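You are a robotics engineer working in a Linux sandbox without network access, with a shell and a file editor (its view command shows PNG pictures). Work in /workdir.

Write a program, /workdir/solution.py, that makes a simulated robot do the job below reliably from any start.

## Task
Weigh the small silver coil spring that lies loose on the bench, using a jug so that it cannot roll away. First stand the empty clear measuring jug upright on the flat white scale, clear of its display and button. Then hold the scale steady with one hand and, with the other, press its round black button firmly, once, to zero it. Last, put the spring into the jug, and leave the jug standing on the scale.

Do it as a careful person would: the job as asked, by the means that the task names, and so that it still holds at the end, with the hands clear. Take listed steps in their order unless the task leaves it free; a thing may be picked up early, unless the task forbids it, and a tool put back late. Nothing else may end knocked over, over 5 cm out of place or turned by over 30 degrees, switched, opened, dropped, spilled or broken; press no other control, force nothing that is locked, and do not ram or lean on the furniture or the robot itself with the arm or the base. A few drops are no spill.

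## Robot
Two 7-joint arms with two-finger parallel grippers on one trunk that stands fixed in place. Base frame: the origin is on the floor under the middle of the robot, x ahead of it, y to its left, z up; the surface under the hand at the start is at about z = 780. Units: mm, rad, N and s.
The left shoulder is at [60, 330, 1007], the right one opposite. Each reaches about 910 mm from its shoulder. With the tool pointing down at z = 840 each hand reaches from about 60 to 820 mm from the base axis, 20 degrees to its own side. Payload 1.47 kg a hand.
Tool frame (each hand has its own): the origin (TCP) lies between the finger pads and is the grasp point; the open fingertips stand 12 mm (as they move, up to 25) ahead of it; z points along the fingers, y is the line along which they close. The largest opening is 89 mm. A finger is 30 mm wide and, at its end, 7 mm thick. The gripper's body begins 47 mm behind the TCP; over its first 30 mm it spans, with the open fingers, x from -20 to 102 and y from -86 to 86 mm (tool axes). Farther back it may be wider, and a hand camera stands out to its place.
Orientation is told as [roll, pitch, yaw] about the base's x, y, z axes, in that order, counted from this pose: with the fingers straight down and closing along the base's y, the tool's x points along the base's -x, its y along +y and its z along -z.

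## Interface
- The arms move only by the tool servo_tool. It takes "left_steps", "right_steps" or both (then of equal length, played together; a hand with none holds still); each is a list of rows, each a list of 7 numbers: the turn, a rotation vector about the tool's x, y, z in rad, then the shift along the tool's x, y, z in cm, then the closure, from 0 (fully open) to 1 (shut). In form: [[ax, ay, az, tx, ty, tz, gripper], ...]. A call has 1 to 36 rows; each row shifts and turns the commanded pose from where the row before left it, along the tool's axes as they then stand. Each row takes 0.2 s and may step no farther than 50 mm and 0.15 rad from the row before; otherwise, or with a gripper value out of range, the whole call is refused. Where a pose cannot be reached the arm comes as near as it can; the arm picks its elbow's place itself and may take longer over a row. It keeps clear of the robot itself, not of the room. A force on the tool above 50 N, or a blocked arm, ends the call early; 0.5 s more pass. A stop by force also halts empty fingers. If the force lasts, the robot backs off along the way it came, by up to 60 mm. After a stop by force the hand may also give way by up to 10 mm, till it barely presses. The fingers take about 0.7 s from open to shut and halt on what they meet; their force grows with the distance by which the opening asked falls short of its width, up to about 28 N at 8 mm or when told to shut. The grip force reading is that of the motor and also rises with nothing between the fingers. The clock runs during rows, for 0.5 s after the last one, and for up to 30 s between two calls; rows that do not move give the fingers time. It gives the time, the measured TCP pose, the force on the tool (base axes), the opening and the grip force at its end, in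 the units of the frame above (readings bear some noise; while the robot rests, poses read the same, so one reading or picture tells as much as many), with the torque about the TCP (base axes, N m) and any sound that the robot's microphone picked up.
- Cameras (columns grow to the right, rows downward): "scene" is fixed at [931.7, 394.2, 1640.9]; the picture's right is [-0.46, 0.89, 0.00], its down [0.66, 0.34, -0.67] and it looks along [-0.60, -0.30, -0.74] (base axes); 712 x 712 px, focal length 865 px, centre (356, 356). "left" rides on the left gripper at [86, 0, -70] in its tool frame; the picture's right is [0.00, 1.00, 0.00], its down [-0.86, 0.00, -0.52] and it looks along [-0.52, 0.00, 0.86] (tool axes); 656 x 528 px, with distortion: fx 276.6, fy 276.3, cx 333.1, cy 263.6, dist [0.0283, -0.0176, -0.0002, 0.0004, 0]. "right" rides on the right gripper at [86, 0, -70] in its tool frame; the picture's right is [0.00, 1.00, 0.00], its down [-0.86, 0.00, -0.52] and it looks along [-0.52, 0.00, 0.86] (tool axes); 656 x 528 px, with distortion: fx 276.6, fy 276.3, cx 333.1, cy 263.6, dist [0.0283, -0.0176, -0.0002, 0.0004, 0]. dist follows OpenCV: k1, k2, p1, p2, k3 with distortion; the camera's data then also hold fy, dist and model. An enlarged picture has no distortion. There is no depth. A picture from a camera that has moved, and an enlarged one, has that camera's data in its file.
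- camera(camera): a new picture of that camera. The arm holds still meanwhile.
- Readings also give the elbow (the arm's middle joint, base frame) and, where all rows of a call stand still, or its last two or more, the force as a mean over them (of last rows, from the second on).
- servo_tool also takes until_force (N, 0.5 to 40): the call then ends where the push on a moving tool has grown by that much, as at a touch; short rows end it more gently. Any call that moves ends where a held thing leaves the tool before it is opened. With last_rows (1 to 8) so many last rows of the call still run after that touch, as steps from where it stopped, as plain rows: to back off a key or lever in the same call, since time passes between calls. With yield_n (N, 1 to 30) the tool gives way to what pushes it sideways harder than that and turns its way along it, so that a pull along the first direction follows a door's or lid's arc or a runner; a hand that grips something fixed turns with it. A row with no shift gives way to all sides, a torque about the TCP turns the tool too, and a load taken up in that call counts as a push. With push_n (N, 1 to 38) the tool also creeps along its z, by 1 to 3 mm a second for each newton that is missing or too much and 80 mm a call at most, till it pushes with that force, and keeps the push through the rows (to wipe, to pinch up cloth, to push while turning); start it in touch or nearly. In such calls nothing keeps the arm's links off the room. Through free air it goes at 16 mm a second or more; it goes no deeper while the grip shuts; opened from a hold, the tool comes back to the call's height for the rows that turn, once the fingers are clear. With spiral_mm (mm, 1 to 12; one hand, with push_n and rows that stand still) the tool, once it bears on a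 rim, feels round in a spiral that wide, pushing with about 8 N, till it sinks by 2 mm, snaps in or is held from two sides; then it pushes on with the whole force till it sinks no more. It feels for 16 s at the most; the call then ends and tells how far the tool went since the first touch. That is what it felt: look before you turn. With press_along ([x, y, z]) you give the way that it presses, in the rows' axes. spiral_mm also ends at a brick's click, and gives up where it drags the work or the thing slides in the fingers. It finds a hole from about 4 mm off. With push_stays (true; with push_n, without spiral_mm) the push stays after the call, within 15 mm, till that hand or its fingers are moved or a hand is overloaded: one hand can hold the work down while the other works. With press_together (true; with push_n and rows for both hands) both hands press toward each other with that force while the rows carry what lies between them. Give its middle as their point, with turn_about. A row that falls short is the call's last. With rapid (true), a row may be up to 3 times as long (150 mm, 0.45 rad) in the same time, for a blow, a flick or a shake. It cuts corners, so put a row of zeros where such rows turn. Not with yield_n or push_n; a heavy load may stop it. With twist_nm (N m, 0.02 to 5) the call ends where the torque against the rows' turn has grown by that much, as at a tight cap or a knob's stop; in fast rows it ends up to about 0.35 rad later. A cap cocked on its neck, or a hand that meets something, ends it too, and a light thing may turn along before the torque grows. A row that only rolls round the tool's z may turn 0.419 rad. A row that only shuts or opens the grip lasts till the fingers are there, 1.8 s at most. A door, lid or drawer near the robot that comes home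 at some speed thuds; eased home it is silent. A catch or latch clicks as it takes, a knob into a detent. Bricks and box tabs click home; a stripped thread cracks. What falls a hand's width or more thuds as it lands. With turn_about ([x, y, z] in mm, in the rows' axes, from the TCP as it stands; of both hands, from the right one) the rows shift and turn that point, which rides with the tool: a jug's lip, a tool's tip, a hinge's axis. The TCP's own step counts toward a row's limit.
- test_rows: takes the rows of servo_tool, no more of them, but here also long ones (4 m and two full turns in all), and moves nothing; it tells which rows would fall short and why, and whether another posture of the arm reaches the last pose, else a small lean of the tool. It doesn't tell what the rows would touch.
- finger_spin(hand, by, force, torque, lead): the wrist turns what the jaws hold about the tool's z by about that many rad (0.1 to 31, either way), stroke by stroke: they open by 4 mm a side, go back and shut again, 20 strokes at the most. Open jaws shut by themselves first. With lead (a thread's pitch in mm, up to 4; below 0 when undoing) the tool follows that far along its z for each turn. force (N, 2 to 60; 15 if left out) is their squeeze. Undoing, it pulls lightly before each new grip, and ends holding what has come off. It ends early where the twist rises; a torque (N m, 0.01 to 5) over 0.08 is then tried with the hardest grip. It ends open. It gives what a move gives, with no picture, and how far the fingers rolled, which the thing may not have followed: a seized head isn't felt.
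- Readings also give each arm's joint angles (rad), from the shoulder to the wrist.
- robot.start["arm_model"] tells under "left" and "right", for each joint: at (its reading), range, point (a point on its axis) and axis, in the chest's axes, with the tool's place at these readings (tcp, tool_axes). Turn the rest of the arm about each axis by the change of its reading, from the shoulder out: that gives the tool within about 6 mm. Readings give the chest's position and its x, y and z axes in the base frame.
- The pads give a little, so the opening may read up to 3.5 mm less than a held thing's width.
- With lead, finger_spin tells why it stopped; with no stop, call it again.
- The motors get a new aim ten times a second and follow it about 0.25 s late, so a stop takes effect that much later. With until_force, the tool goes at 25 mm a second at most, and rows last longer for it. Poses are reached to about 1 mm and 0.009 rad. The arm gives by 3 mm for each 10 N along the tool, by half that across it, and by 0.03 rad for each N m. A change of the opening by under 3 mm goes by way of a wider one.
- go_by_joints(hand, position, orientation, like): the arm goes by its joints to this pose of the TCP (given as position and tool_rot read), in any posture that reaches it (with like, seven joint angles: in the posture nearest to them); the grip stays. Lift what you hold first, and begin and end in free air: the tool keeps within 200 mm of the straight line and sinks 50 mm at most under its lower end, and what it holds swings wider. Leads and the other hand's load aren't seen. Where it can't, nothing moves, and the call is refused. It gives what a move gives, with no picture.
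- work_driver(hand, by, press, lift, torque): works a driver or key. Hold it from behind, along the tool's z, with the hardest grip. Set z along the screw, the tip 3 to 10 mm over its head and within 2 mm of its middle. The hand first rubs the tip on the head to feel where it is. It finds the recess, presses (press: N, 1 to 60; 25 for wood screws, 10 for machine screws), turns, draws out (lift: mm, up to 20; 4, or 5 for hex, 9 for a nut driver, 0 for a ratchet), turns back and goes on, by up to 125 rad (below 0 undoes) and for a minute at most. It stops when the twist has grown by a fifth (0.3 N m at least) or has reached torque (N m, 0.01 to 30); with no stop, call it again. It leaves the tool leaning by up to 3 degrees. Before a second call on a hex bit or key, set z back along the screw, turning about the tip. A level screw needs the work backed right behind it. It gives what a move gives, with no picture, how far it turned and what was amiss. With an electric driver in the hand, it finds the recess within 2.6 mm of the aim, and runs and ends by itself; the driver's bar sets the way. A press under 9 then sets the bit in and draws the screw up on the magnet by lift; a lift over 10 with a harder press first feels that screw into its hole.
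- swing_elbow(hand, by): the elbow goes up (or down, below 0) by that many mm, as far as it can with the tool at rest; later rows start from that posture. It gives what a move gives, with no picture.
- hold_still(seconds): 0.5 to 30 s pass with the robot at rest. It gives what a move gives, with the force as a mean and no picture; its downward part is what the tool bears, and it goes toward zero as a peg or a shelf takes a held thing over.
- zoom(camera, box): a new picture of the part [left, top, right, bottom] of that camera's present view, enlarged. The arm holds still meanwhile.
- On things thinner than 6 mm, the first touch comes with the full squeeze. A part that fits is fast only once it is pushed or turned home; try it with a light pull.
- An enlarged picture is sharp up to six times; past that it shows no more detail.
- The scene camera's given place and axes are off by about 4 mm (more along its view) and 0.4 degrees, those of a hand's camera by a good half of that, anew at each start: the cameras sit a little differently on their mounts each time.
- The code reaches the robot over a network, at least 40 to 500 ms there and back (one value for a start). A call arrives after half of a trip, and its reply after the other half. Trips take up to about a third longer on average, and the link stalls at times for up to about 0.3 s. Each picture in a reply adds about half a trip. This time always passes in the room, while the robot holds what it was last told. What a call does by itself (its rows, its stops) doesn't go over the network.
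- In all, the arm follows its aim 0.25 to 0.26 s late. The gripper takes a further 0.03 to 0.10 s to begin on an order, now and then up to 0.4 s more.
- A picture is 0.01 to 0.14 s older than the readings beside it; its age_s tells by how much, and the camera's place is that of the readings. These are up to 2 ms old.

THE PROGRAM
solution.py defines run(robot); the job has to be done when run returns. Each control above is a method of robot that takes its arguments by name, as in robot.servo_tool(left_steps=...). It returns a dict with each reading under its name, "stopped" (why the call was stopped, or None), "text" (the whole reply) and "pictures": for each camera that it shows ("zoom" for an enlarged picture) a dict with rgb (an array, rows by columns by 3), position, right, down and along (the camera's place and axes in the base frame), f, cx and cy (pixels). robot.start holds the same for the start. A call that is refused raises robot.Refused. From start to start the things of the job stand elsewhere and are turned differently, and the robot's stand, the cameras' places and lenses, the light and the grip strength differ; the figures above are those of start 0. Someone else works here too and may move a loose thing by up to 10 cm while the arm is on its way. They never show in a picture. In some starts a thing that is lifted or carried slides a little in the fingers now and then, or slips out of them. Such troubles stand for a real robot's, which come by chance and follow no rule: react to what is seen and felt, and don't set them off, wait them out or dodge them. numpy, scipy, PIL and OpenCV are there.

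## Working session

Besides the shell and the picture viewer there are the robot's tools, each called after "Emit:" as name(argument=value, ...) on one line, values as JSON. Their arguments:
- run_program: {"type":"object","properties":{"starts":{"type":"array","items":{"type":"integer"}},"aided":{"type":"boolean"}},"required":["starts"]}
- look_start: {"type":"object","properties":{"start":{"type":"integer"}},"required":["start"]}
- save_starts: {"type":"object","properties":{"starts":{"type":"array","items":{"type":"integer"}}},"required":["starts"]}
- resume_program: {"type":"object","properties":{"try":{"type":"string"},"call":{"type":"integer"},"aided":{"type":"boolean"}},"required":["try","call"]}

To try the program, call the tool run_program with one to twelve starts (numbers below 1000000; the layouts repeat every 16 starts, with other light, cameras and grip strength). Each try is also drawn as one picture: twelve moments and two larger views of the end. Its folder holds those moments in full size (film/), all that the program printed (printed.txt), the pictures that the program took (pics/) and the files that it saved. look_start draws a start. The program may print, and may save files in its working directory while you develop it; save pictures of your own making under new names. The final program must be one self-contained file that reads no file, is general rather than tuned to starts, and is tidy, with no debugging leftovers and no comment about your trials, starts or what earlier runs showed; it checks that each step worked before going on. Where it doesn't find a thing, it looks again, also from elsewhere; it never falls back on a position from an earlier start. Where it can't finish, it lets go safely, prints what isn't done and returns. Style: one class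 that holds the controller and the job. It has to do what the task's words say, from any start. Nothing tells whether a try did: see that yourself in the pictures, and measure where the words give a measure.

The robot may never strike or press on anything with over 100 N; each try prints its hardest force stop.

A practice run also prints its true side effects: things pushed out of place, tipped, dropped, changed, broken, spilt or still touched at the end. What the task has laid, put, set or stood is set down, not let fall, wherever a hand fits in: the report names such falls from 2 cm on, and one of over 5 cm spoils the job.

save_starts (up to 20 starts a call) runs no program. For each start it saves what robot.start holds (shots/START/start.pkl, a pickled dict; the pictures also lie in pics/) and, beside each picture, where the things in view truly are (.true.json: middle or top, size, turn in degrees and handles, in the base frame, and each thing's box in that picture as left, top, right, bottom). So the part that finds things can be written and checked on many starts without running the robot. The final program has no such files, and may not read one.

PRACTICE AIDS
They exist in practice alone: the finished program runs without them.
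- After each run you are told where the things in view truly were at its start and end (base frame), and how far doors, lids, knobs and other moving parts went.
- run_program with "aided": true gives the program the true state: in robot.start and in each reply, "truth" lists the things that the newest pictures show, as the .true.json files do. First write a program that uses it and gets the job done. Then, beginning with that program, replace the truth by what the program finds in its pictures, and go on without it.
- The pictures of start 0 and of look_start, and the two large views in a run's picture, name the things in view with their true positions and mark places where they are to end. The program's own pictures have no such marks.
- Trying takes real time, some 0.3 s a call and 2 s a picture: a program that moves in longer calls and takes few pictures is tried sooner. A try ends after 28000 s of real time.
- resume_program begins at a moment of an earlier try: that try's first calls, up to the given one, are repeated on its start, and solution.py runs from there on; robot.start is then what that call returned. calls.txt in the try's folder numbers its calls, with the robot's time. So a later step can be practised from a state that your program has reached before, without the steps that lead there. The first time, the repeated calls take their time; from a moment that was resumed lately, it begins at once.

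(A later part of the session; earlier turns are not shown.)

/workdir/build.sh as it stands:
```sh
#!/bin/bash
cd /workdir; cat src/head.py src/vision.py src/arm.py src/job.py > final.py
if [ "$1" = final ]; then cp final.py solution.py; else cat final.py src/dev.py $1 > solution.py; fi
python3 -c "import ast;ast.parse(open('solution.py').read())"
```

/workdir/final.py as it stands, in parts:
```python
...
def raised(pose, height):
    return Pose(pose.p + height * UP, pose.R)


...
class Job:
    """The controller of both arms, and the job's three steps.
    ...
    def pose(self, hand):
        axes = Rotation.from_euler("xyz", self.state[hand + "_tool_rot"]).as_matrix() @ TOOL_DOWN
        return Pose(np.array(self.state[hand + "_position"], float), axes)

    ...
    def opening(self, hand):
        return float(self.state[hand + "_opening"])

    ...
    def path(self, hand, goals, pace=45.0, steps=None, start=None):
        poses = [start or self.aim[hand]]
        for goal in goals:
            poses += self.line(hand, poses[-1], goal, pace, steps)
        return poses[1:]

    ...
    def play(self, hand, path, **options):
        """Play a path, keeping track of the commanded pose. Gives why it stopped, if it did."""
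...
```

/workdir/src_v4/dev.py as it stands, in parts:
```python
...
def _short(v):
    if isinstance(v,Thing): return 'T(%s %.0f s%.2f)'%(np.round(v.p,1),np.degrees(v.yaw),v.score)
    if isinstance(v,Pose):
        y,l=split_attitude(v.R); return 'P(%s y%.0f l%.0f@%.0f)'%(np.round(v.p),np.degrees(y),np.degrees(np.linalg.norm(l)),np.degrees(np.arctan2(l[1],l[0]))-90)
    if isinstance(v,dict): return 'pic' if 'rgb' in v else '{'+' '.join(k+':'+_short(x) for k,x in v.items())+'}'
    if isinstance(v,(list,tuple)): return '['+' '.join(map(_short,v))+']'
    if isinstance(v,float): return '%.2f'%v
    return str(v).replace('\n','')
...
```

Emit:
run_program(starts=[32108,33117,34126,35135,36011,37012,38003,39017])

```text
start 32108: the program ran to its end; ended at 223 s after 116 calls; force stops 0; side effects: none; picture: runs/037_start32108/film.png
truly, at the start (base frame, mm): measuring jug middle [607.0, 457.0, 852.0], turned -110.0 degrees; parts scale pan top [519.0, 192.0, 798.0], turned 174.0 degrees; parts scale middle [521.0, 210.0, 789.0], turned 174.0 degrees; parts scale tare button middle [476.0, 301.0, 799.0], slid to -0.0 (shut 0.0, open 2.0); coil spring middle [429.0, -43.0, 791.0], turned -125.0 degrees
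truly, at the end (base frame, mm): measuring jug middle [507.0, 187.0, 870.0], turned -174.0 degrees; parts scale pan top [519.0, 192.0, 798.0], turned 174.0 degrees; parts scale middle [521.0, 210.0, 789.0], turned 174.0 degrees; parts scale tare button middle [475.0, 301.0, 799.0], slid to -0.0 (shut 0.0, open 2.0); coil spring middle [556.0, 191.0, 813.0], turned -85.0 degrees; thread tape spool middle [550.0, -190.0, 787.0], turned -90.0 degrees
truly, parts that move: parts scale tare button slides from 0 (shut) to 2 (open) mm: -0 at the start, -0 to 2 on the way, -0 at the end; inner red case latch turns from 0 (shut) to 110 (open) degrees: 0 at the start, 0 to 0 on the way, 0 at the end; outer red case latch turns from 0 (shut) to 110 (open) degrees: 0 at the start, 0 to 0 on the way, 0 at the end; red case lid turns from 0 (shut) to 100 (open) degrees: -0 at the start, -0 to -0 on the way, -0 at the end
place_jug: the jug is no longer where it was
Done.

start 33117: the program ran to its end; ended at 182 s after 99 calls; force stops 0; side effects: none; picture: runs/037_start33117/film.png
truly, at the start (base frame, mm): measuring jug middle [638.0, 337.0, 852.0], turned 23.0 degrees; parts scale pan top [591.0, 65.0, 798.0], turned 158.0 degrees; parts scale middle [598.0, 82.0, 789.0], turned 158.0 degrees; parts scale tare button middle [580.0, 183.0, 799.0], slid to -0.0 (shut 0.0, open 2.0); coil spring middle [422.0, 20.0, 791.0], turned 60.0 degrees
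truly, at the end (base frame, mm): measuring jug middle [605.0, 60.0, 870.0], turned -23.0 degrees; parts scale pan top [591.0, 65.0, 798.0], turned 158.0 degrees; parts scale middle [598.0, 82.0, 789.0], turned 158.0 degrees; parts scale tare button middle [580.0, 182.0, 799.0], slid to -0.0 (shut 0.0, open 2.0); coil spring middle [561.0, 74.0, 813.0], turned 96.0 degrees; thread tape spool middle [550.0, -266.0, 787.0], turned -90.0 degrees
truly, parts that move: parts scale tare button slides from 0 (shut) to 2 (open) mm: -0 at the start, -0 to 2 on the way, -0 at the end; inner red case latch turns from 0 (shut) to 110 (open) degrees: 0 at the start, 0 to 0 on the way, 0 at the end; red case lid turns from 0 (shut) to 100 (open) degrees: -0 at the start, -0 to -0 on the way, -0 at the end; outer red case latch turns from 0 (shut) to 110 (open) degrees: 0 at the start, 0 to 0 on the way, 0 at the end; carton end flap turns from -70 (shut) to 40 (open) degrees: -0.1 at the start, -0.1 to -0.1 on the way, -0.1 at the end; carton bottom flap turns from -100 (shut) to 30 (open) degrees: 0.1 at the start, 0.1 to 0.1 on the way, 0.1 at the end; carton top flap turns from -60 (shut) to 65 (open) degrees: 0 at the start, 0 to 0 on the way, 0 at the end; bit case latch turns from 0 (shut) to 100 (open) degrees: -0 at the start, -0 to -0 on the way, -0 at the end
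Done.

start 34126: the program ran to its end; ended at 168 s after 98 calls; force stops 0; side effects: none; picture: runs/037_start34126/film.png
truly, at the start (base frame, mm): measuring jug middle [607.0, 515.0, 852.0], turned 93.0 degrees; parts scale pan top [553.0, -18.0, 798.0], turned 104.0 degrees; parts scale middle [570.0, -14.0, 789.0], turned 104.0 degrees; parts scale tare button middle [640.0, 60.0, 799.0], slid to -0.0 (shut 0.0, open 2.0); coil spring middle [392.0, 25.0, 791.0], turned 129.0 degrees
truly, at the end (base frame, mm): measuring jug middle [551.0, -8.0, 870.0], turned 103.0 degrees; parts scale pan top [553.0, -18.0, 798.0], turned 104.0 degrees; parts scale middle [570.0, -14.0, 789.0], turned 104.0 degrees; parts scale tare button middle [640.0, 60.0, 799.0], slid to -0.0 (shut 0.0, open 2.0); coil spring middle [549.0, -12.0, 813.0], turned 126.0 degrees; thread tape spool middle [500.0, -261.0, 787.0], turned -90.0 degrees
truly, parts that move: parts scale tare button slides from 0 (shut) to 2 (open) mm: -0 at the start, -0 to 2 on the way, -0 at the end; outer red case latch turns from 0 (shut) to 110 (open) degrees: 0 at the start, 0 to 0 on the way, 0 at the end; inner red case latch turns from 0 (shut) to 110 (open) degrees: 0 at the start, 0 to 0 on the way, 0 at the end; red case lid turns from 0 (shut) to 100 (open) degrees: -0 at the start, -0 to -0 on the way, -0 at the end; spray bottle trigger turns from 0 (shut) to 20 (open) degrees: -0 at the start, -0 to -0 on the way, -0 at the end; carton end flap turns from -70 (shut) to 40 (open) degrees: -0.1 at the start, -0.1 to -0.1 on the way, -0.1 at the end; carton bottom flap turns from -100 (shut) to 30 (open) degrees: 0.1 at the start, 0.1 to 0.1 on the way, 0.1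 at the end; carton top flap turns from -60 (shut) to 65 (open) degrees: 0 at the start, 0 to 0 on the way, 0 at the end
Done.

start 35135: the program ran to its end; ended at 167 s after 102 calls; force stops 0; side effects: none; picture: runs/037_start35135/film.png
truly, at the start (base frame, mm): measuring jug middle [488.0, 362.0, 852.0], turned -75.0 degrees; parts scale pan top [437.0, -34.0, 798.0], turned 37.0 degrees; parts scale middle [448.0, -48.0, 789.0], turned 37.0 degrees; parts scale tare button middle [544.0, -83.0, 799.0], slid to -0.0 (shut 0.0, open 2.0); coil spring middle [537.0, -398.0, 791.0], turned 68.0 degrees
truly, at the end (base frame, mm): measuring jug middle [425.0, -41.0, 870.0], turned -141.0 degrees; parts scale pan top [437.0, -34.0, 798.0], turned 37.0 degrees; parts scale middle [448.0, -48.0, 789.0], turned 37.0 degrees; parts scale tare button middle [544.0, -83.0, 799.0], slid to -0.0 (shut 0.0, open 2.0); coil spring middle [457.0, -8.0, 813.0], turned 127.0 degrees; thread tape spool middle [423.0, -320.0, 787.0], turned -90.0 degrees
truly, parts that move: parts scale tare button slides from 0 (shut) to 2 (open) mm: -0 at the start, -0 to 2 on the way, -0 at the end; bit case latch turns from 0 (shut) to 100 (open) degrees: -0 at the start, -0 to -0 on the way, -0 at the end; bit case lid turns from 0 (shut) to 100 (open) degrees: -0 at the start, -0 to -0 on the way, -0 at the end; inner red case latch turns from 0 (shut) to 110 (open) degrees: 0 at the start, 0 to 0 on the way, 0 at the end; red case lid turns from 0 (shut) to 100 (open) degrees: -0 at the start, -0 to -0 on the way, -0 at the end; carton end flap turns from -70 (shut) to 40 (open) degrees: -0.1 at the start, -0.1 to -0.1 on the way, -0.1 at the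 end; carton bottom flap turns from -100 (shut) to 30 (open) degrees: 0.1 at the start, 0.1 to 0.1 on the way, 0.1 at the end; carton top flap turns from -60 (shut) to 65 (open) degrees: 0 at the start, 0 to 0 on the way, 0 at the end
Done.

start 36011: the program ran to its end; ended at 153 s after 98 calls; force stops 0; side effects: none; picture: runs/037_start36011/film.png
truly, at the start (base frame, mm): measuring jug middle [495.0, 372.0, 852.0], turned 50.0 degrees; parts scale pan top [568.0, 16.0, 798.0], turned -117.0 degrees; parts scale middle [552.0, 24.0, 789.0], turned -117.0 degrees; parts scale tare button middle [450.0, 13.0, 799.0], slid to -0.0 (shut 0.0, open 2.0); coil spring middle [602.0, -246.0, 791.0], turned -102.0 degrees
truly, at the end (base frame, mm): measuring jug middle [579.0, 28.0, 870.0], turned 49.0 degrees; parts scale pan top [568.0, 16.0, 798.0], turned -117.0 degrees; parts scale middle [552.0, 24.0, 789.0], turned -117.0 degrees; parts scale tare button middle [450.0, 13.0, 799.0], slid to -0.0 (shut 0.0, open 2.0); coil spring middle [572.0, 18.0, 813.0], turned -60.0 degrees; thread tape spool middle [500.0, -198.0, 787.0], turned -90.0 degrees
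truly, parts that move: parts scale tare button slides from 0 (shut) to 2 (open) mm: -0 at the start, -0 to 2 on the way, -0 at the end; bit case latch turns from 0 (shut) to 100 (open) degrees: -0 at the start, -0 to -0 on the way, -0 at the end; bit case lid turns from 0 (shut) to 100 (open) degrees: -0 at the start, -0 to -0 on the way, -0 at the end; inner red case latch turns from 0 (shut) to 110 (open) degrees: 0 at the start, 0 to 0 on the way, 0 at the end; red case lid turns from 0 (shut) to 100 (open) degrees: -0 at the start, -0 to -0 on the way, -0 at the end; outer red case latch turns from 0 (shut) to 110 (open) degrees: 0 at the start, 0 to 0 on the way, 0 at the end; carton end flap turns from -70 (shut) to 40 (open) degrees: -0.1 at the start, -0.1 to -0.1 on the way, -0.1 at the end; carton bottom flap turns from -100 (shut) to 30 (open) degrees: 0.1 at the start, 0.1 to 0.1 on the way, 0.1 at the end
Done.

start 37012: the program ran to its end; ended at 188 s after 108 calls; force stops 0; side effects: none; picture: runs/037_start37012/film.png
truly, at the start (base frame, mm): measuring jug middle [532.0, 490.0, 852.0], turned 17.0 degrees; parts scale pan top [492.0, 116.0, 798.0], turned -80.0 degrees; parts scale middle [474.0, 113.0, 789.0], turned -80.0 degrees; parts scale tare button middle [399.0, 44.0, 799.0], slid to -0.0 (shut 0.0, open 2.0); coil spring middle [420.0, -59.0, 791.0], turned -129.0 degrees
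truly, at the end (base frame, mm): measuring jug middle [506.0, 111.0, 870.0], turned -20.0 degrees; parts scale pan top [492.0, 116.0, 798.0], turned -80.0 degrees; parts scale middle [474.0, 113.0, 789.0], turned -80.0 degrees; parts scale tare button middle [399.0, 44.0, 799.0], slid to -0.0 (shut 0.0, open 2.0); coil spring middle [488.0, 105.0, 813.0], turned -98.0 degrees; thread tape spool middle [500.0, -228.0, 787.0], turned -90.0 degrees
truly, parts that move: parts scale tare button slides from 0 (shut) to 2 (open) mm: -0 at the start, -0 to 2 on the way, -0 at the end; inner red case latch turns from 0 (shut) to 110 (open) degrees: 0 at the start, 0 to 0 on the way, 0 at the end; outer red case latch turns from 0 (shut) to 110 (open) degrees: 0 at the start, 0 to 0 on the way, 0 at the end; red case lid turns from 0 (shut) to 100 (open) degrees: -0 at the start, -0 to -0 on the way, -0 at the end
place_jug: the jug is no longer where it was
Done.

start 38003: the program ran to its end; ended at 170 s after 101 calls; force stops 0; side effects: none; picture: runs/037_start38003/film.png
truly, at the start (base frame, mm): measuring jug middle [489.0, 197.0, 852.0], turned -136.0 degrees; parts scale pan top [548.0, -171.0, 798.0], turned -82.0 degrees; parts scale middle [530.0, -173.0, 789.0], turned -82.0 degrees; parts scale tare button middle [453.0, -240.0, 799.0], slid to -0.0 (shut 0.0, open 2.0); coil spring middle [487.0, -402.0, 791.0], turned -165.0 degrees
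truly, at the end (base frame, mm): measuring jug middle [548.0, -157.0, 870.0], turned 99.0 degrees; parts scale pan top [548.0, -171.0, 798.0], turned -82.0 degrees; parts scale middle [530.0, -173.0, 789.0], turned -82.0 degrees; parts scale tare button middle [453.0, -240.0, 799.0], slid to -0.0 (shut 0.0, open 2.0); coil spring middle [549.0, -172.0, 813.0], turned -146.0 degrees; thread tape spool middle [500.0, -493.0, 787.0], turned -90.0 degrees
truly, parts that move: parts scale tare button slides from 0 (shut) to 2 (open) mm: -0 at the start, -0 to 2 on the way, -0 at the end; inner red case latch turns from 0 (shut) to 110 (open) degrees: 0 at the start, 0 to 0 on the way, 0 at the end; red case lid turns from 0 (shut) to 100 (open) degrees: -0 at the start, -0 to -0 on the way, -0 at the end; carton end flap turns from -70 (shut) to 40 (open) degrees: -0.1 at the start, -0.1 to -0.1 on the way, -0.1 at the end; outer red case latch turns from 0 (shut) to 110 (open) degrees: 0 at the start, 0 to 0 on the way, 0 at the end; bit case latch turns from 0 (shut) to 100 (open) degrees: -0 at the start, -0 to -0 on the way, -0 at the end; bit case lid turns from 0 (shut) to 100 (open) degrees: -0 at the start, -0 to -0 on the way, -0 at the end
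Done.

start 39017: the program ran to its end; ended at 188 s after 102 calls; force stops 0; side effects: none; picture: runs/037_start39017/film.png
truly, at the start (base frame, mm): measuring jug middle [551.0, 475.0, 852.0], turned -107.0 degrees; parts scale pan top [616.0, 74.0, 798.0], turned -32.0 degrees; parts scale middle [606.0, 59.0, 789.0], turned -32.0 degrees; parts scale tare button middle [606.0, -43.0, 799.0], slid to -0.0 (shut 0.0, open 2.0); coil spring middle [471.0, -129.0, 791.0], turned -159.0 degrees; thread tape spool middle [500.0, -259.0, 787.0], turned -90.0 degrees
truly, at the end (base frame, mm): measuring jug middle [604.0, 83.0, 870.0], turned 149.0 degrees; parts scale pan top [616.0, 74.0, 798.0], turned -32.0 degrees; parts scale middle [606.0, 59.0, 789.0], turned -32.0 degrees; parts scale tare button middle [606.0, -43.0, 799.0], slid to -0.0 (shut 0.0, open 2.0); coil spring middle [613.0, 88.0, 813.0], turned -153.0 degrees; thread tape spool middle [500.0, -259.0, 787.0], turned -90.0 degrees
truly, parts that move: parts scale tare button slides from 0 (shut) to 2 (open) mm: -0 at the start, -0 to 2 on the way, -0 at the end; bit case latch turns from 0 (shut) to 100 (open) degrees: -0 at the start, -0 to -0 on the way, -0 at the end; bit case lid turns from 0 (shut) to 100 (open) degrees: -0 at the start, -0 to -0 on the way, -0 at the end; inner red case latch turns from 0 (shut) to 110 (open) degrees: 0 at the start, 0 to 0 on the way, 0 at the end; red case lid turns from 0 (shut) to 100 (open) degrees: -0 at the start, -0 to -0 on the way, -0 at the end; carton end flap turns from -70 (shut) to 40 (open) degrees: -0.1 at the start, -0.1 to -0.1 on the way, -0.1 at the end; carton bottom flap turns from -100 (shut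) to 30 (open) degrees: 0.1 at the start, 0.1 to 0.1 on the way, 0.1 at the end; outer red case latch turns from 0 (shut) to 110 (open) degrees: 0 at the start, 0 to 0 on the way, 0 at the end
Done.
```

Emit:
run_program(starts=[40000,41009,42002,43013,44006,45015,46008,47018])

```text
start 40000: the program ran to its end; ended at 176 s after 114 calls; force stops 0; side effects: none; picture: runs/038_start40000/film.png
truly, at the start (base frame, mm): measuring jug middle [562.0, 341.0, 852.0], turned 57.0 degrees; parts scale pan top [455.0, 0.0, 798.0], turned 174.0 degrees; parts scale middle [457.0, 18.0, 789.0], turned 174.0 degrees; parts scale tare button middle [412.0, 109.0, 799.0], slid to -0.0 (shut 0.0, open 2.0); coil spring middle [475.0, -201.0, 791.0], turned -14.0 degrees
truly, at the end (base frame, mm): measuring jug middle [468.0, 0.0, 870.0], turned -7.0 degrees; parts scale pan top [455.0, 0.0, 798.0], turned 174.0 degrees; parts scale middle [457.0, 18.0, 789.0], turned 174.0 degrees; parts scale tare button middle [412.0, 109.0, 799.0], slid to -0.0 (shut 0.0, open 2.0); coil spring middle [457.0, 1.0, 813.0], turned 3.0 degrees; thread tape spool middle [551.0, -320.0, 787.0], turned -90.0 degrees
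truly, parts that move: parts scale tare button slides from 0 (shut) to 2 (open) mm: -0 at the start, -0 to 2 on the way, -0 at the end; inner red case latch turns from 0 (shut) to 110 (open) degrees: 0 at the start, 0 to 0 on the way, 0 at the end; outer red case latch turns from 0 (shut) to 110 (open) degrees: 0 at the start, 0 to 0 on the way, 0 at the end; red case lid turns from 0 (shut) to 100 (open) degrees: -0 at the start, -0 to -0 on the way, -0 at the end; carton end flap turns from -70 (shut) to 40 (open) degrees: -0.1 at the start, -0.1 to -0.1 on the way, -0.1 at the end; bit case latch turns from 0 (shut) to 100 (open) degrees: -0 at the start, -0 to -0 on the way, -0 at the end; bit case lid turns from 0 (shut) to 100 (open) degrees: -0 at the start, -0 to -0 on the way, -0 at the end
place_jug: the jug is no longer where it was
Done.

start 41009: the program ran to its end; ended at 161 s after 96 calls; force stops 0; side effects: none; picture: runs/038_start41009/film.png
truly, at the start (base frame, mm): measuring jug middle [432.0, 341.0, 852.0], turned 17.0 degrees; parts scale pan top [506.0, 68.0, 798.0], turned -161.0 degrees; parts scale middle [500.0, 85.0, 789.0], turned -161.0 degrees; parts scale tare button middle [420.0, 149.0, 799.0], slid to -0.0 (shut 0.0, open 2.0); coil spring middle [595.0, -290.0, 791.0], turned -144.0 degrees; thread tape spool middle [500.0, -225.0, 787.0], turned -90.0 degrees
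truly, at the end (base frame, mm): measuring jug middle [518.0, 69.0, 870.0], turned 5.0 degrees; parts scale pan top [506.0, 68.0, 798.0], turned -161.0 degrees; parts scale middle [500.0, 85.0, 789.0], turned -161.0 degrees; parts scale tare button middle [420.0, 149.0, 799.0], slid to -0.0 (shut 0.0, open 2.0); coil spring middle [479.0, 53.0, 813.0], turned -32.0 degrees; thread tape spool middle [500.0, -225.0, 787.0], turned -90.0 degrees
truly, parts that move: parts scale tare button slides from 0 (shut) to 2 (open) mm: -0 at the start, -0 to 2 on the way, -0 at the end; inner red case latch turns from 0 (shut) to 110 (open) degrees: 0 at the start, 0 to 0 on the way, 0 at the end; carton end flap turns from -70 (shut) to 40 (open) degrees: -0.1 at the start, -0.1 to -0.1 on the way, -0.1 at the end; bit case latch turns from 0 (shut) to 100 (open) degrees: -0 at the start, -0 to -0 on the way, -0 at the end; bit case lid turns from 0 (shut) to 100 (open) degrees: -0 at the start, -0 to -0 on the way, -0 at the end
Done.

start 42002: the program ran to its end; ended at 239 s after 155 calls; force stops 0; side effects: none; picture: runs/038_start42002/film.png
truly, at the start (base frame, mm): measuring jug middle [600.0, 339.0, 852.0], turned 106.0 degrees; parts scale pan top [505.0, 74.0, 798.0], turned 52.0 degrees; parts scale middle [519.0, 63.0, 789.0], turned 52.0 degrees; parts scale tare button middle [621.0, 53.0, 799.0], slid to -0.0 (shut 0.0, open 2.0); coil spring middle [635.0, -329.0, 791.0], turned 164.0 degrees; thread tape spool middle [550.0, -245.0, 787.0], turned -90.0 degrees
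truly, at the end (base frame, mm): measuring jug middle [683.0, 342.0, 852.0], turned 104.0 degrees; parts scale pan top [505.0, 74.0, 798.0], turned 52.0 degrees; parts scale middle [519.0, 63.0, 789.0], turned 52.0 degrees; parts scale tare button middle [621.0, 53.0, 799.0], slid to -0.0 (shut 0.0, open 2.0); coil spring middle [635.0, -329.0, 791.0], turned 164.0 degrees; thread tape spool middle [550.0, -245.0, 787.0], turned -90.0 degrees
truly, parts that move: parts scale tare button slides from 0 (shut) to 2 (open) mm: -0 at the start, -0 to -0 on the way, -0 at the end; bit case latch turns from 0 (shut) to 100 (open) degrees: -0 at the start, -0 to -0 on the way, -0 at the end; inner red case latch turns from 0 (shut) to 110 (open) degrees: 0 at the start, 0 to 0 on the way, 0 at the end; red case lid turns from 0 (shut) to 100 (open) degrees: -0 at the start, -0 to -0 on the way, -0 at the end; outer red case latch turns from 0 (shut) to 110 (open) degrees: 0 at the start, 0 to 0 on the way, 0 at the end
place_jug: the jug is no longer where it was
place_jug: a finger met the jug's rim
place_jug: a finger met the jug's rim
place_jug: a finger met the jug's rim
place_jug: a finger met the jug's rim
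place_jug: a finger met the jug's rim
place_jug: a finger met the jug's rim
place_jug: a finger met the jug's rim
Not done: the jug is not on the scale; the scale is not zeroed; the spring is not in the jug

start 43013: the program ran to its end; ended at 166 s after 103 calls; force stops 0; side effects: none; picture: runs/038_start43013/film.png
truly, at the start (base frame, mm): measuring jug middle [601.0, 415.0, 852.0], turned 90.0 degrees; parts scale pan top [581.0, 168.0, 798.0], turned -128.0 degrees; parts scale middle [567.0, 179.0, 789.0], turned -128.0 degrees; parts scale tare button middle [465.0, 189.0, 799.0], slid to -0.0 (shut 0.0, open 2.0); coil spring middle [368.0, 154.0, 791.0], turned -26.0 degrees; thread tape spool middle [500.0, -97.0, 787.0], turned -90.0 degrees
truly, at the end (base frame, mm): measuring jug middle [591.0, 179.0, 870.0], turned 51.0 degrees; parts scale pan top [581.0, 168.0, 798.0], turned -128.0 degrees; parts scale middle [567.0, 179.0, 789.0], turned -128.0 degrees; parts scale tare button middle [465.0, 189.0, 799.0], slid to -0.0 (shut 0.0, open 2.0); coil spring middle [613.0, 176.0, 813.0], turned -59.0 degrees
truly, parts that move: parts scale tare button slides from 0 (shut) to 2 (open) mm: -0 at the start, -0 to 2 on the way, -0 at the end; bit case latch turns from 0 (shut) to 100 (open) degrees: -0 at the start, -0 to -0 on the way, -0 at the end; bit case lid turns from 0 (shut) to 100 (open) degrees: -0 at the start, -0 to -0 on the way, -0 at the end; inner red case latch turns from 0 (shut) to 110 (open) degrees: 0 at the start, 0 to 0 on the way, 0 at the end; red case lid turns from 0 (shut) to 100 (open) degrees: -0 at the start, -0 to -0 on the way, -0 at the end; outer red case latch turns from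 0 (shut) to 110 (open) degrees: 0 at the start, 0 to 0 on the way, 0 at the end
Done.

start 44006: the program ran to its end; ended at 175 s after 103 calls; force stops 0; side effects: none; picture: runs/038_start44006/film.png
truly, at the start (base frame, mm): measuring jug middle [538.0, 629.0, 852.0], turned -136.0 degrees; parts scale pan top [467.0, 185.0, 798.0], turned -133.0 degrees; parts scale middle [454.0, 197.0, 789.0], turned -133.0 degrees; parts scale tare button middle [354.0, 215.0, 799.0], slid to -0.0 (shut 0.0, open 2.0); coil spring middle [493.0, -188.0, 791.0], turned -78.0 degrees
truly, at the end (base frame, mm): measuring jug middle [458.0, 175.0, 870.0], turned -136.0 degrees; parts scale pan top [467.0, 185.0, 798.0], turned -133.0 degrees; parts scale middle [454.0, 197.0, 789.0], turned -133.0 degrees; parts scale tare button middle [354.0, 215.0, 799.0], slid to -0.0 (shut 0.0, open 2.0); coil spring middle [473.0, 169.0, 813.0], turned -53.0 degrees
truly, parts that move: parts scale tare button slides from 0 (shut) to 2 (open) mm: -0 at the start, -0 to 2 on the way, -0 at the end; bit case latch turns from 0 (shut) to 100 (open) degrees: -0 at the start, -0 to -0 on the way, -0 at the end; bit case lid turns from 0 (shut) to 100 (open) degrees: -0 at the start, -0 to -0 on the way, -0 at the end; inner red case latch turns from 0 (shut) to 110 (open) degrees: 0 at the start, 0 to 0 on the way, 0 at the end; carton end flap turns from -70 (shut) to 40 (open) degrees: -0.1 at the start, -0.1 to -0.1 on the way, -0.1 at the end; carton bottom flap turns from -100 (shut) to 30 (open) degrees: 0.1 at the start, 0.1 to 0.1 on the way, 0.1 at the end; carton top flap turns from -60 (shut) to 65 (open) degrees: 0 at the start, 0 to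 0 on the way, 0 at the end; red case lid turns from 0 (shut) to 100 (open) degrees: -0 at the start, -0 to -0 on the way, -0 at the end
Done.

start 45015: the program ran to its end; ended at 153 s after 100 calls; force stops 0; side effects: none; picture: runs/038_start45015/film.png
truly, at the start (base frame, mm): measuring jug middle [492.0, 349.0, 852.0], turned -36.0 degrees; parts scale pan top [468.0, -50.0, 798.0], turned -90.0 degrees; parts scale middle [450.0, -50.0, 789.0], turned -90.0 degrees; parts scale tare button middle [364.0, -105.0, 799.0], slid to -0.0 (shut 0.0, open 2.0); coil spring middle [570.0, -223.0, 791.0], turned -29.0 degrees
truly, at the end (base frame, mm): measuring jug middle [481.0, -57.0, 870.0], turned -31.0 degrees; parts scale pan top [468.0, -50.0, 798.0], turned -90.0 degrees; parts scale middle [450.0, -50.0, 789.0], turned -90.0 degrees; parts scale tare button middle [364.0, -105.0, 799.0], slid to -0.0 (shut 0.0, open 2.0); coil spring middle [478.0, -46.0, 813.0], turned 2.0 degrees; thread tape spool middle [370.0, -370.0, 787.0], turned -90.0 degrees
truly, parts that move: parts scale tare button slides from 0 (shut) to 2 (open) mm: -0 at the start, -0 to 2 on the way, -0 at the end; bit case latch turns from 0 (shut) to 100 (open) degrees: -0 at the start, -0 to -0 on the way, -0 at the end; bit case lid turns from 0 (shut) to 100 (open) degrees: -0 at the start, -0 to -0 on the way, -0 at the end; inner red case latch turns from 0 (shut) to 110 (open) degrees: 0 at the start, 0 to 0 on the way, 0 at the end; red case lid turns from 0 (shut) to 100 (open) degrees: -0 at the start, -0 to -0 on the way, -0 at the end; outer red case latch turns from 0 (shut) to 110 (open) degrees: 0 at the start, 0 to 0 on the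 way, 0 at the end
Done.

start 46008: the program ran to its end; ended at 180 s after 97 calls; force stops 0; side effects: none; picture: runs/038_start46008/film.png
truly, at the start (base frame, mm): measuring jug middle [592.0, 261.0, 852.0], turned -83.0 degrees; parts scale pan top [509.0, -47.0, 798.0], turned -112.0 degrees; parts scale middle [492.0, -40.0, 789.0], turned -112.0 degrees; parts scale tare button middle [392.0, -58.0, 799.0], slid to -0.0 (shut 0.0, open 2.0); coil spring middle [392.0, -275.0, 791.0], turned 19.0 degrees; thread tape spool middle [461.0, -270.0, 787.0], turned -90.0 degrees
truly, at the end (base frame, mm): measuring jug middle [504.0, -61.0, 870.0], turned -113.0 degrees; parts scale pan top [509.0, -47.0, 798.0], turned -112.0 degrees; parts scale middle [492.0, -40.0, 789.0], turned -112.0 degrees; parts scale tare button middle [392.0, -58.0, 799.0], slid to -0.0 (shut 0.0, open 2.0); coil spring middle [513.0, -45.0, 813.0], turned 36.0 degrees; thread tape spool middle [461.0, -270.0, 787.0], turned -90.0 degrees
truly, parts that move: parts scale tare button slides from 0 (shut) to 2 (open) mm: -0 at the start, -0 to 2 on the way, -0 at the end; bit case latch turns from 0 (shut) to 100 (open) degrees: -0 at the start, -0 to -0 on the way, -0 at the end; bit case lid turns from 0 (shut) to 100 (open) degrees: -0 at the start, -0 to -0 on the way, -0 at the end; inner red case latch turns from 0 (shut) to 110 (open) degrees: 0 at the start, 0 to 0 on the way, 0 at the end; carton end flap turns from -70 (shut) to 40 (open) degrees: -0.1 at the start, -0.1 to -0.1 on the way, -0.1 at the end; red case lid turns from 0 (shut) to 100 (open) degrees: -0 at the start, -0 to -0 on the way, -0 at the end
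Done.

start 47018: the program ran to its end; ended at 239 s after 131 calls; force stops 0; side effects: none; picture: runs/038_start47018/film.png
truly, at the start (base frame, mm): measuring jug middle [490.0, 393.0, 852.0], turned -55.0 degrees; parts scale pan top [468.0, 145.0, 798.0], turned 61.0 degrees; parts scale middle [484.0, 136.0, 789.0], turned 61.0 degrees; parts scale tare button middle [586.0, 143.0, 799.0], slid to -0.0 (shut 0.0, open 2.0); coil spring middle [442.0, -349.0, 791.0], turned 92.0 degrees; inner red case latch middle [741.0, 326.0, 864.0], turned to 0.0 degrees (shut 0.0, open 110.0)
truly, at the end (base frame, mm): measuring jug middle [461.0, 132.0, 870.0], turned -116.0 degrees; parts scale pan top [468.0, 145.0, 798.0], turned 62.0 degrees; parts scale middle [484.0, 136.0, 789.0], turned 62.0 degrees; parts scale tare button middle [586.0, 143.0, 799.0], slid to -0.0 (shut 0.0, open 2.0); coil spring middle [439.0, 167.0, 819.0], turned -95.0 degrees; thread tape spool middle [380.0, -370.0, 787.0], turned -90.0 degrees
truly, parts that move: parts scale tare button slides from 0 (shut) to 2 (open) mm: -0 at the start, -0 to 2 on the way, -0 at the end; inner red case latch turns from 0 (shut) to 110 (open) degrees: 0 at the start, 0 to 0 on the way, 0 at the end; bit case latch turns from 0 (shut) to 100 (open) degrees: -0 at the start, -0 to -0 on the way, -0 at the end; bit case lid turns from 0 (shut) to 100 (open) degrees: -0 at the start, -0 to -0 on the way, -0 at the end; red case lid turns from 0 (shut) to 100 (open) degrees: -0 at the start, -0 to -0 on the way, -0 at the end; outer red case latch turns from 0 (shut) to 110 (open) degrees: 0 at the start, 0 to 0 on the way, 0 at the end; carton end flap turns from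 -70 (shut) to 40 (open) degrees: -0.1 at the start, -0.1 to -0.1 on the way, -0.1 at the end; carton bottom flap turns from -100 (shut) to 30 (open) degrees: 0.1 at the start, 0.1 to 0.1 on the way, 0.1 at the end
place_jug: the jug is no longer where it was
Done.
```

```bash
cd /workdir && python3 -c "print([s%16 for s in (40000, 41009, 42002, 43013, 44006, 45015, 46008, 47018)])"; python3 fin.py 037 && cp m.png m37.png; python3 fin.py 038 && cp m.png m38.png; md5sum solution.py runs/03[78]*/solution.py | cut -c1-32 | uniq -c
```

```text
[0, 1, 2, 5, 6, 7, 8, 10]
037_start32108 ['##0#', '0#', '###'] hold_still 1
037_start33117 ['##0#', '0#', '###'] hold_still 1
037_start34126 ['##0#', '0#', '###'] hold_still 1
037_start35135 ['##0#', '0#', '###'] hold_still 1
037_start36011 ['##0#', '0#', '###'] hold_still 1
037_start37012 ['##0#', '0#', '###'] hold_still 1
037_start38003 ['##0#', '0#', '###'] hold_still 1
037_start39017 ['##0#', '0#', '###'] hold_still 1
038_start40000 ['##0#', '0#', '###'] hold_still 1
038_start41009 ['##0#', '0#', '###'] hold_still 1
     17 3031ec654517cd19d986b011e9f9f3eeTraceback (most recent call last):
  File "/workdir/fin.py", line 14, in <module>
    v=chart(last[0],last[1].p,(95,120),0.8,last[1].yaw); im=np.ascontiguousarray(np.rot90(v.rgb)[...,::-1]).astype(np.uint8)
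            ~~~~^^^
TypeError: 'NoneType' object is not subscriptable
```

View /workdir/runs/038_start42002/film.png

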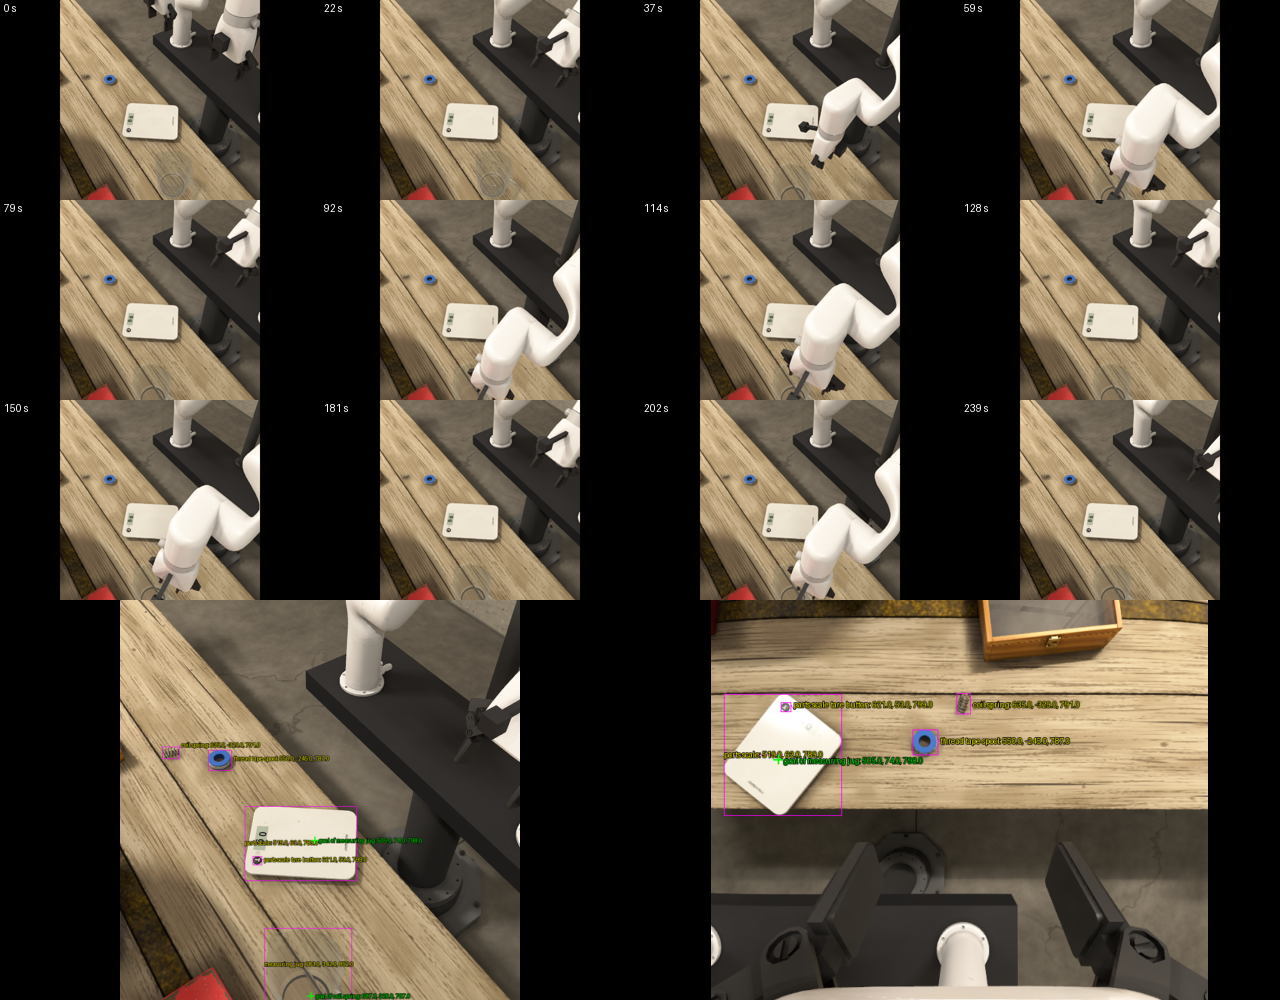

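```bash
cd /workdir; md5sum solution.py; cp solution.py good_038.py; cat runs/038_start42002/calls.txt | head -62 | tr '\n' ';'; echo; ls runs/038_start42002/pics/*.png | xargs -n1 basename | tr '\n' ' '; echo; cat runs/038_start47018/calls.txt | tr '\n' ';'
```

```text
3031ec654517cd19d986b011e9f9f3ee  solution.py
1 3.8 s go_by_joints;2 4.8 s servo_tool;3 8.3 s go_by_joints;4 9.3 s servo_tool;5 9.4 s camera;6 9.7 s camera;7 11.4 s go_by_joints;8 12.4 s servo_tool;9 14.1 s go_by_joints;10 15.1 s servo_tool;11 15.2 s camera;12 15.4 s camera;13 22.1 s go_by_joints;14 23.1 s servo_tool;15 24.7 s go_by_joints;16 25.7 s servo_tool;17 25.8 s zoom;18 29.9 s go_by_joints;19 31.3 s servo_tool;20 32.4 s servo_tool;21 32.5 s zoom;22 33.7 s servo_tool;23 36.5 s servo_tool;24 36.6 s zoom;25 38.9 s servo_tool;26 41.5 s go_by_joints;27 42.9 s servo_tool;28 44.8 s go_by_joints;29 45.9 s servo_tool;30 46.0 s camera;31 46.1 s camera;32 51.5 s go_by_joints;33 52.5 s servo_tool;34 54.4 s go_by_joints;35 55.4 s servo_tool;36 55.5 s zoom;37 59.0 s go_by_joints;38 60.4 s servo_tool;39 61.5 s servo_tool;40 61.7 s zoom;41 63.0 s servo_tool;42 64.6 s servo_tool;43 66.7 s servo_tool;44 69.0 s go_by_joints;45 70.3 s servo_tool;46 72.3 s go_by_joints;47 73.3 s servo_tool;48 73.5 s camera;49 73.6 s camera;50 79.0 s go_by_joints;51 80.0 s servo_tool;52 81.9 s go_by_joints;53 82.9 s servo_tool;54 83.0 s zoom;55 86.4 s go_by_joints;56 87.8 s servo_tool;57 89.0 s servo_tool;58 89.1 s zoom;59 90.4 s servo_tool;60 92.1 s servo_tool;61 94.1 s servo_tool;62 96.4 s go_by_joints;
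000_left.png 000_right.png 000_scene.png 006_left.png 007_right.png 013_left.png 014_right.png 020_zoom.png 025_zoom.png 029_zoom.png 036_left.png 037_right.png 043_zoom.png 048_zoom.png 058_left.png 059_right.png 065_zoom.png 070_zoom.png 080_left.png 081_right.png 087_zoom.png 092_zoom.png 102_left.png 103_right.png 109_zoom.png 114_zoom.png 123_left.png 124_right.png 130_zoom.png 135_zoom.png 144_left.png 145_right.png 151_zoom.png 155_zoom.png 164_left.png 165_right.png 171_zoom.png 175_zoom.png 
1 4.0 s go_by_joints;2 5.2 s servo_tool;3 9.3 s go_by_joints;4 10.5 s servo_tool;5 10.9 s camera;6 11.6 s camera;7 13.8 s go_by_joints;8 15.1 s servo_tool;9 16.9 s go_by_joints;10 18.1 s servo_tool;11 18.7 s camera;12 19.2 s camera;13 26.4 s go_by_joints;14 27.6 s servo_tool;15 29.5 s go_by_joints;16 30.8 s servo_tool;17 31.1 s zoom;18 35.2 s go_by_joints;19 36.8 s servo_tool;20 38.1 s servo_tool;21 38.5 s zoom;22 40.6 s servo_tool;23 43.4 s go_by_joints;24 45.1 s servo_tool;25 47.2 s go_by_joints;26 48.5 s servo_tool;27 48.8 s camera;28 49.4 s camera;29 55.8 s go_by_joints;30 57.1 s servo_tool;31 58.5 s go_by_joints;32 59.8 s servo_tool;33 60.1 s zoom;34 61.8 s servo_tool;35 62.1 s zoom;36 64.0 s servo_tool;37 64.3 s zoom;38 66.2 s servo_tool;39 66.6 s zoom;40 70.9 s go_by_joints;41 72.6 s servo_tool;42 73.9 s servo_tool;43 74.2 s zoom;44 75.9 s servo_tool;45 79.0 s servo_tool;46 79.3 s zoom;47 81.0 s servo_tool;48 83.1 s servo_tool;49 85.3 s servo_tool;50 87.2 s servo_tool;51 90.5 s servo_tool;52 90.8 s camera;53 92.3 s servo_tool;54 95.1 s servo_tool;55 96.6 s servo_tool;56 98.4 s servo_tool;57 99.7 s servo_tool;58 103.4 s go_by_joints;59 104.7 s servo_tool;60 105.1 s zoom;61 109.6 s go_by_joints;62 111.5 s servo_tool;63 114.7 s go_by_joints;64 116.8 s servo_tool;65 117.2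 s camera;66 119.3 s servo_tool;67 119.7 s camera;68 121.8 s servo_tool;69 122.1 s camera;70 124.9 s servo_tool;71 127.1 s servo_tool;72 128.6 s servo_tool;73 130.1 s servo_tool;74 131.6 s servo_tool;75 135.3 s go_by_joints;76 136.6 s servo_tool;77 139.3 s servo_tool;78 139.6 s zoom;79 142.3 s servo_tool;80 144.8 s servo_tool;81 146.2 s servo_tool;82 147.7 s servo_tool;83 149.8 s servo_tool;84 153.1 s hold_still;85 155.8 s servo_tool;86 159.6 s go_by_joints;87 160.9 s servo_tool;88 163.9 s servo_tool;89 167.1 s go_by_joints;90 168.3 s servo_tool;91 171.7 s go_by_joints;92 174.4 s servo_tool;93 174.7 s zoom;94 175.3 s zoom;95 177.6 s go_by_joints;96 178.8 s servo_tool;97 180.9 s go_by_joints;98 182.8 s servo_tool;99 183.2 s camera;100 183.7 s camera;101 184.4 s zoom;102 187.5 s go_by_joints;103 188.8 s servo_tool;104 190.5 s go_by_joints;105 192.1 s servo_tool;106 192.5 s zoom;107 195.2 s servo_tool;108 195.6 s zoom;109 197.8 s servo_tool;110 200.4 s servo_tool;111 202.2 s servo_tool;112 208.2 s servo_tool;113 208.5 s camera;114 211.1 s servo_tool;115 213.4 s servo_tool;116 214.7 s servo_tool;117 217.1 s servo_tool;118 219.7 s go_by_joints;119 221.4 s servo_tool;120 221.7 s zoom;121 222.5 s zoom;122 226.2 s go_by_joints;123 227.5 s servo_tool;124 230.3 s go_by_joints;125 231.6 s servo_tool;126 231.9 s zoom;127 232.6 s zoom;128 234.9 s go_by_joints;129 236.2 s servo_tool;130 237.9 s go_by_joints;131 239.2 s servo_tool;
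```

```bash
cd /workdir && python3 - <<'EOF'
import cv2,numpy as np
d='runs/038_start42002/pics/'
ims=[cv2.resize(cv2.imread(d+f+'_zoom.png'),(420,420)) for f in('025','029','043','048','065','070')]
cv2.imwrite('m.png',np.vstack([np.hstack(ims[:3]),np.hstack(ims[3:])]))
EOF
cat > src/probe4.py <<'EOF'

def run(robot):
    j=Job(robot)
    print(_short(j.pose('left')), j.opening('left'))
    r=robot.camera(camera='left')
    print([ (t['name'],t['centre'],t.get('yaw'),t.get('tilt'),t.get('size')) for t in r['truth'] if 'jug' in t['name'] or 'case' in t['name']])
    p=j.aim['left']
    s=j.play('left', j.path('left',[raised(p,-52)],5), until_force=3.0)
    print(s); print('\n'.join(l for l in j.state['text'].split('\n') if not l.startswith(('right','chest'))))
    robot.camera(camera='left'); robot.camera(camera='scene'); robot.camera(camera='right')
EOF
./build.sh src/probe4.py
```

```text
(no output)
```

View /workdir/m.png

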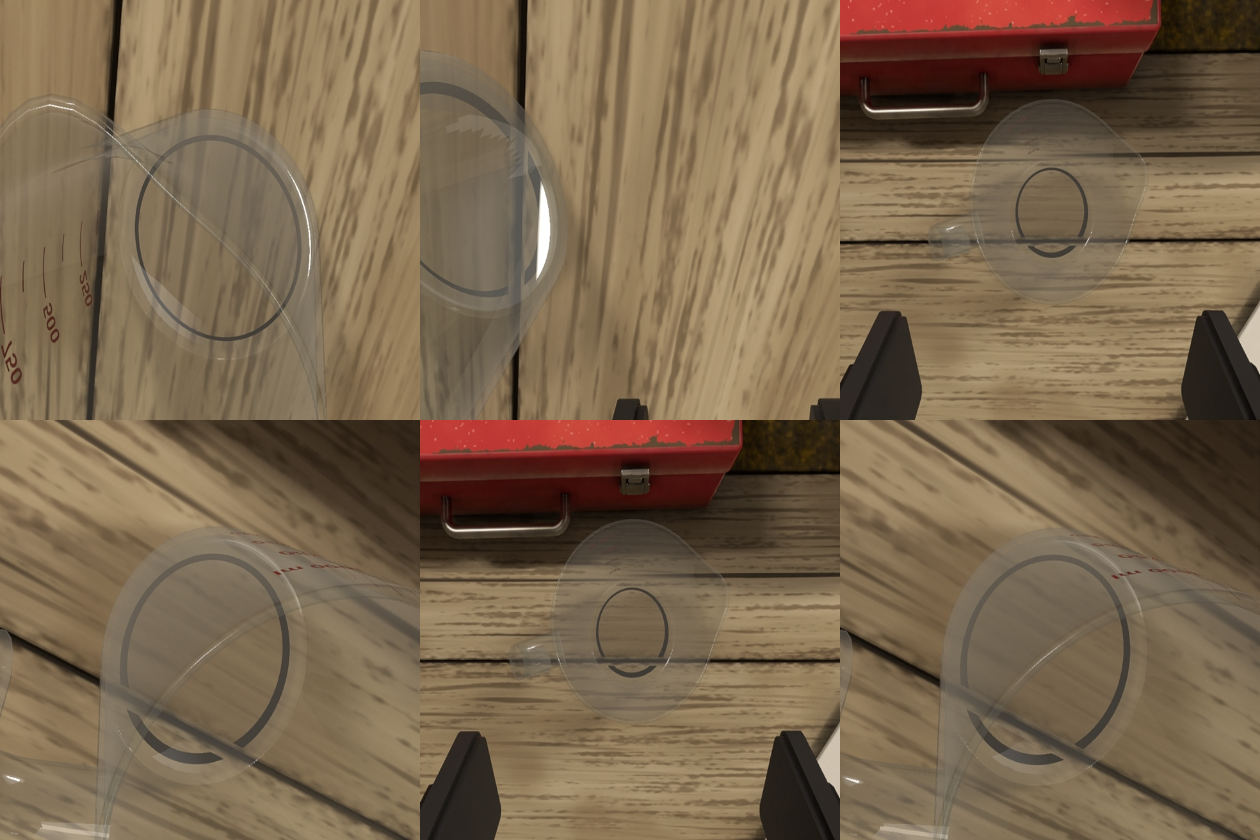

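Emit:
resume_program(try="038_start42002", call=41, aided=true)

```text
start 42002: the program ran to its end; ended at 66 s after 7 calls; force stops 0; side effects: measuring jug is still touched; picture: runs/039_start42002/film.png
truly, at the start (base frame, mm): measuring jug middle [600.0, 339.0, 852.0], turned 106.0 degrees; parts scale pan top [505.0, 74.0, 798.0], turned 52.0 degrees; parts scale middle [519.0, 63.0, 789.0], turned 52.0 degrees; parts scale tare button middle [621.0, 53.0, 799.0], slid to -0.0 (shut 0.0, open 2.0); coil spring middle [635.0, -329.0, 791.0], turned 164.0 degrees; thread tape spool middle [550.0, -245.0, 787.0], turned -90.0 degrees
truly, at the end (base frame, mm): measuring jug middle [683.0, 342.0, 852.0], turned 105.0 degrees; parts scale pan top [505.0, 74.0, 798.0], turned 52.0 degrees; parts scale middle [519.0, 63.0, 789.0], turned 52.0 degrees; parts scale tare button middle [621.0, 53.0, 799.0], slid to -0.0 (shut 0.0, open 2.0); coil spring middle [635.0, -329.0, 791.0], turned 164.0 degrees; inner red case latch middle [792.0, 325.0, 864.0], turned to 0.0 degrees (shut 0.0, open 110.0); red case lid middle [908.0, 458.0, 893.0], turned to -0.0 degrees (shut 0.0, open 100.0); steel case middle [890.0, 457.0, 821.0], turned -89.0 degrees
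truly, parts that move: parts scale tare button slides from 0 (shut) to 2 (open) mm: -0 at the start, -0 to -0 on the way, -0 at the end; bit case latch turns from 0 (shut) to 100 (open) degrees: -0 at the start, -0 to -0 on the way, -0 at the end; inner red case latch turns from 0 (shut) to 110 (open) degrees: 0 at the start, 0 to 0 on the way, 0 at the end; red case lid turns from 0 (shut) to 100 (open) degrees: -0 at the start, -0 to -0 on the way, -0 at the end; outer red case latch turns from 0 (shut) to 110 (open) degrees: 0 at the start, 0 to 0 on the way, 0 at the end; spray bottle trigger turns from 0 (shut) to 20 (open) degrees: -0 at the start, -0 to -0 on the way, -0 at the end
P([665. 378. 959.] y-155 l5@-245) 42.0
[('measuring jug', [683.0, 341.0, 852.0], 105.0, 0, [173.0, 120.0, 145.0]), ('inner red case latch', [792.0, 325.0, 864.0], None, None, None), ('red case lid', [908.0, 458.0, 893.0], None, None, None), ('steel case', [890.0, 457.0, 821.0], -89.0, 0, [430.0, 261.0, 82.0])]
stopped in row 5 (left hand): the force on the tool changed by as much as was asked; the commanded pose now lies on the row's line, as far along as the tool got
time: 65.2
left_position: [665.1, 378.2, 944.6]
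left_tool_rot: [0.085, 0.0, -2.707]
left_contact_force: [0.3, 0.8, 1.2]
left_moment: [0.0, 0.02, 0.02]
left_opening: 42.0
left_grip_force: 0.4
left_joint angles: [-0.11, 0.461, 0.002, 1.496, 0.087, 1.157, 0.293]
left_elbow: [234.8, 349.5, 1243.5]
left joints allow a turn about the tool's z of: [3.84, -2.967]
stopped in row 5 (left hand): the force on the tool changed by as much as was asked; the commanded pose now lies on the row's line, as far along as the tool got
```

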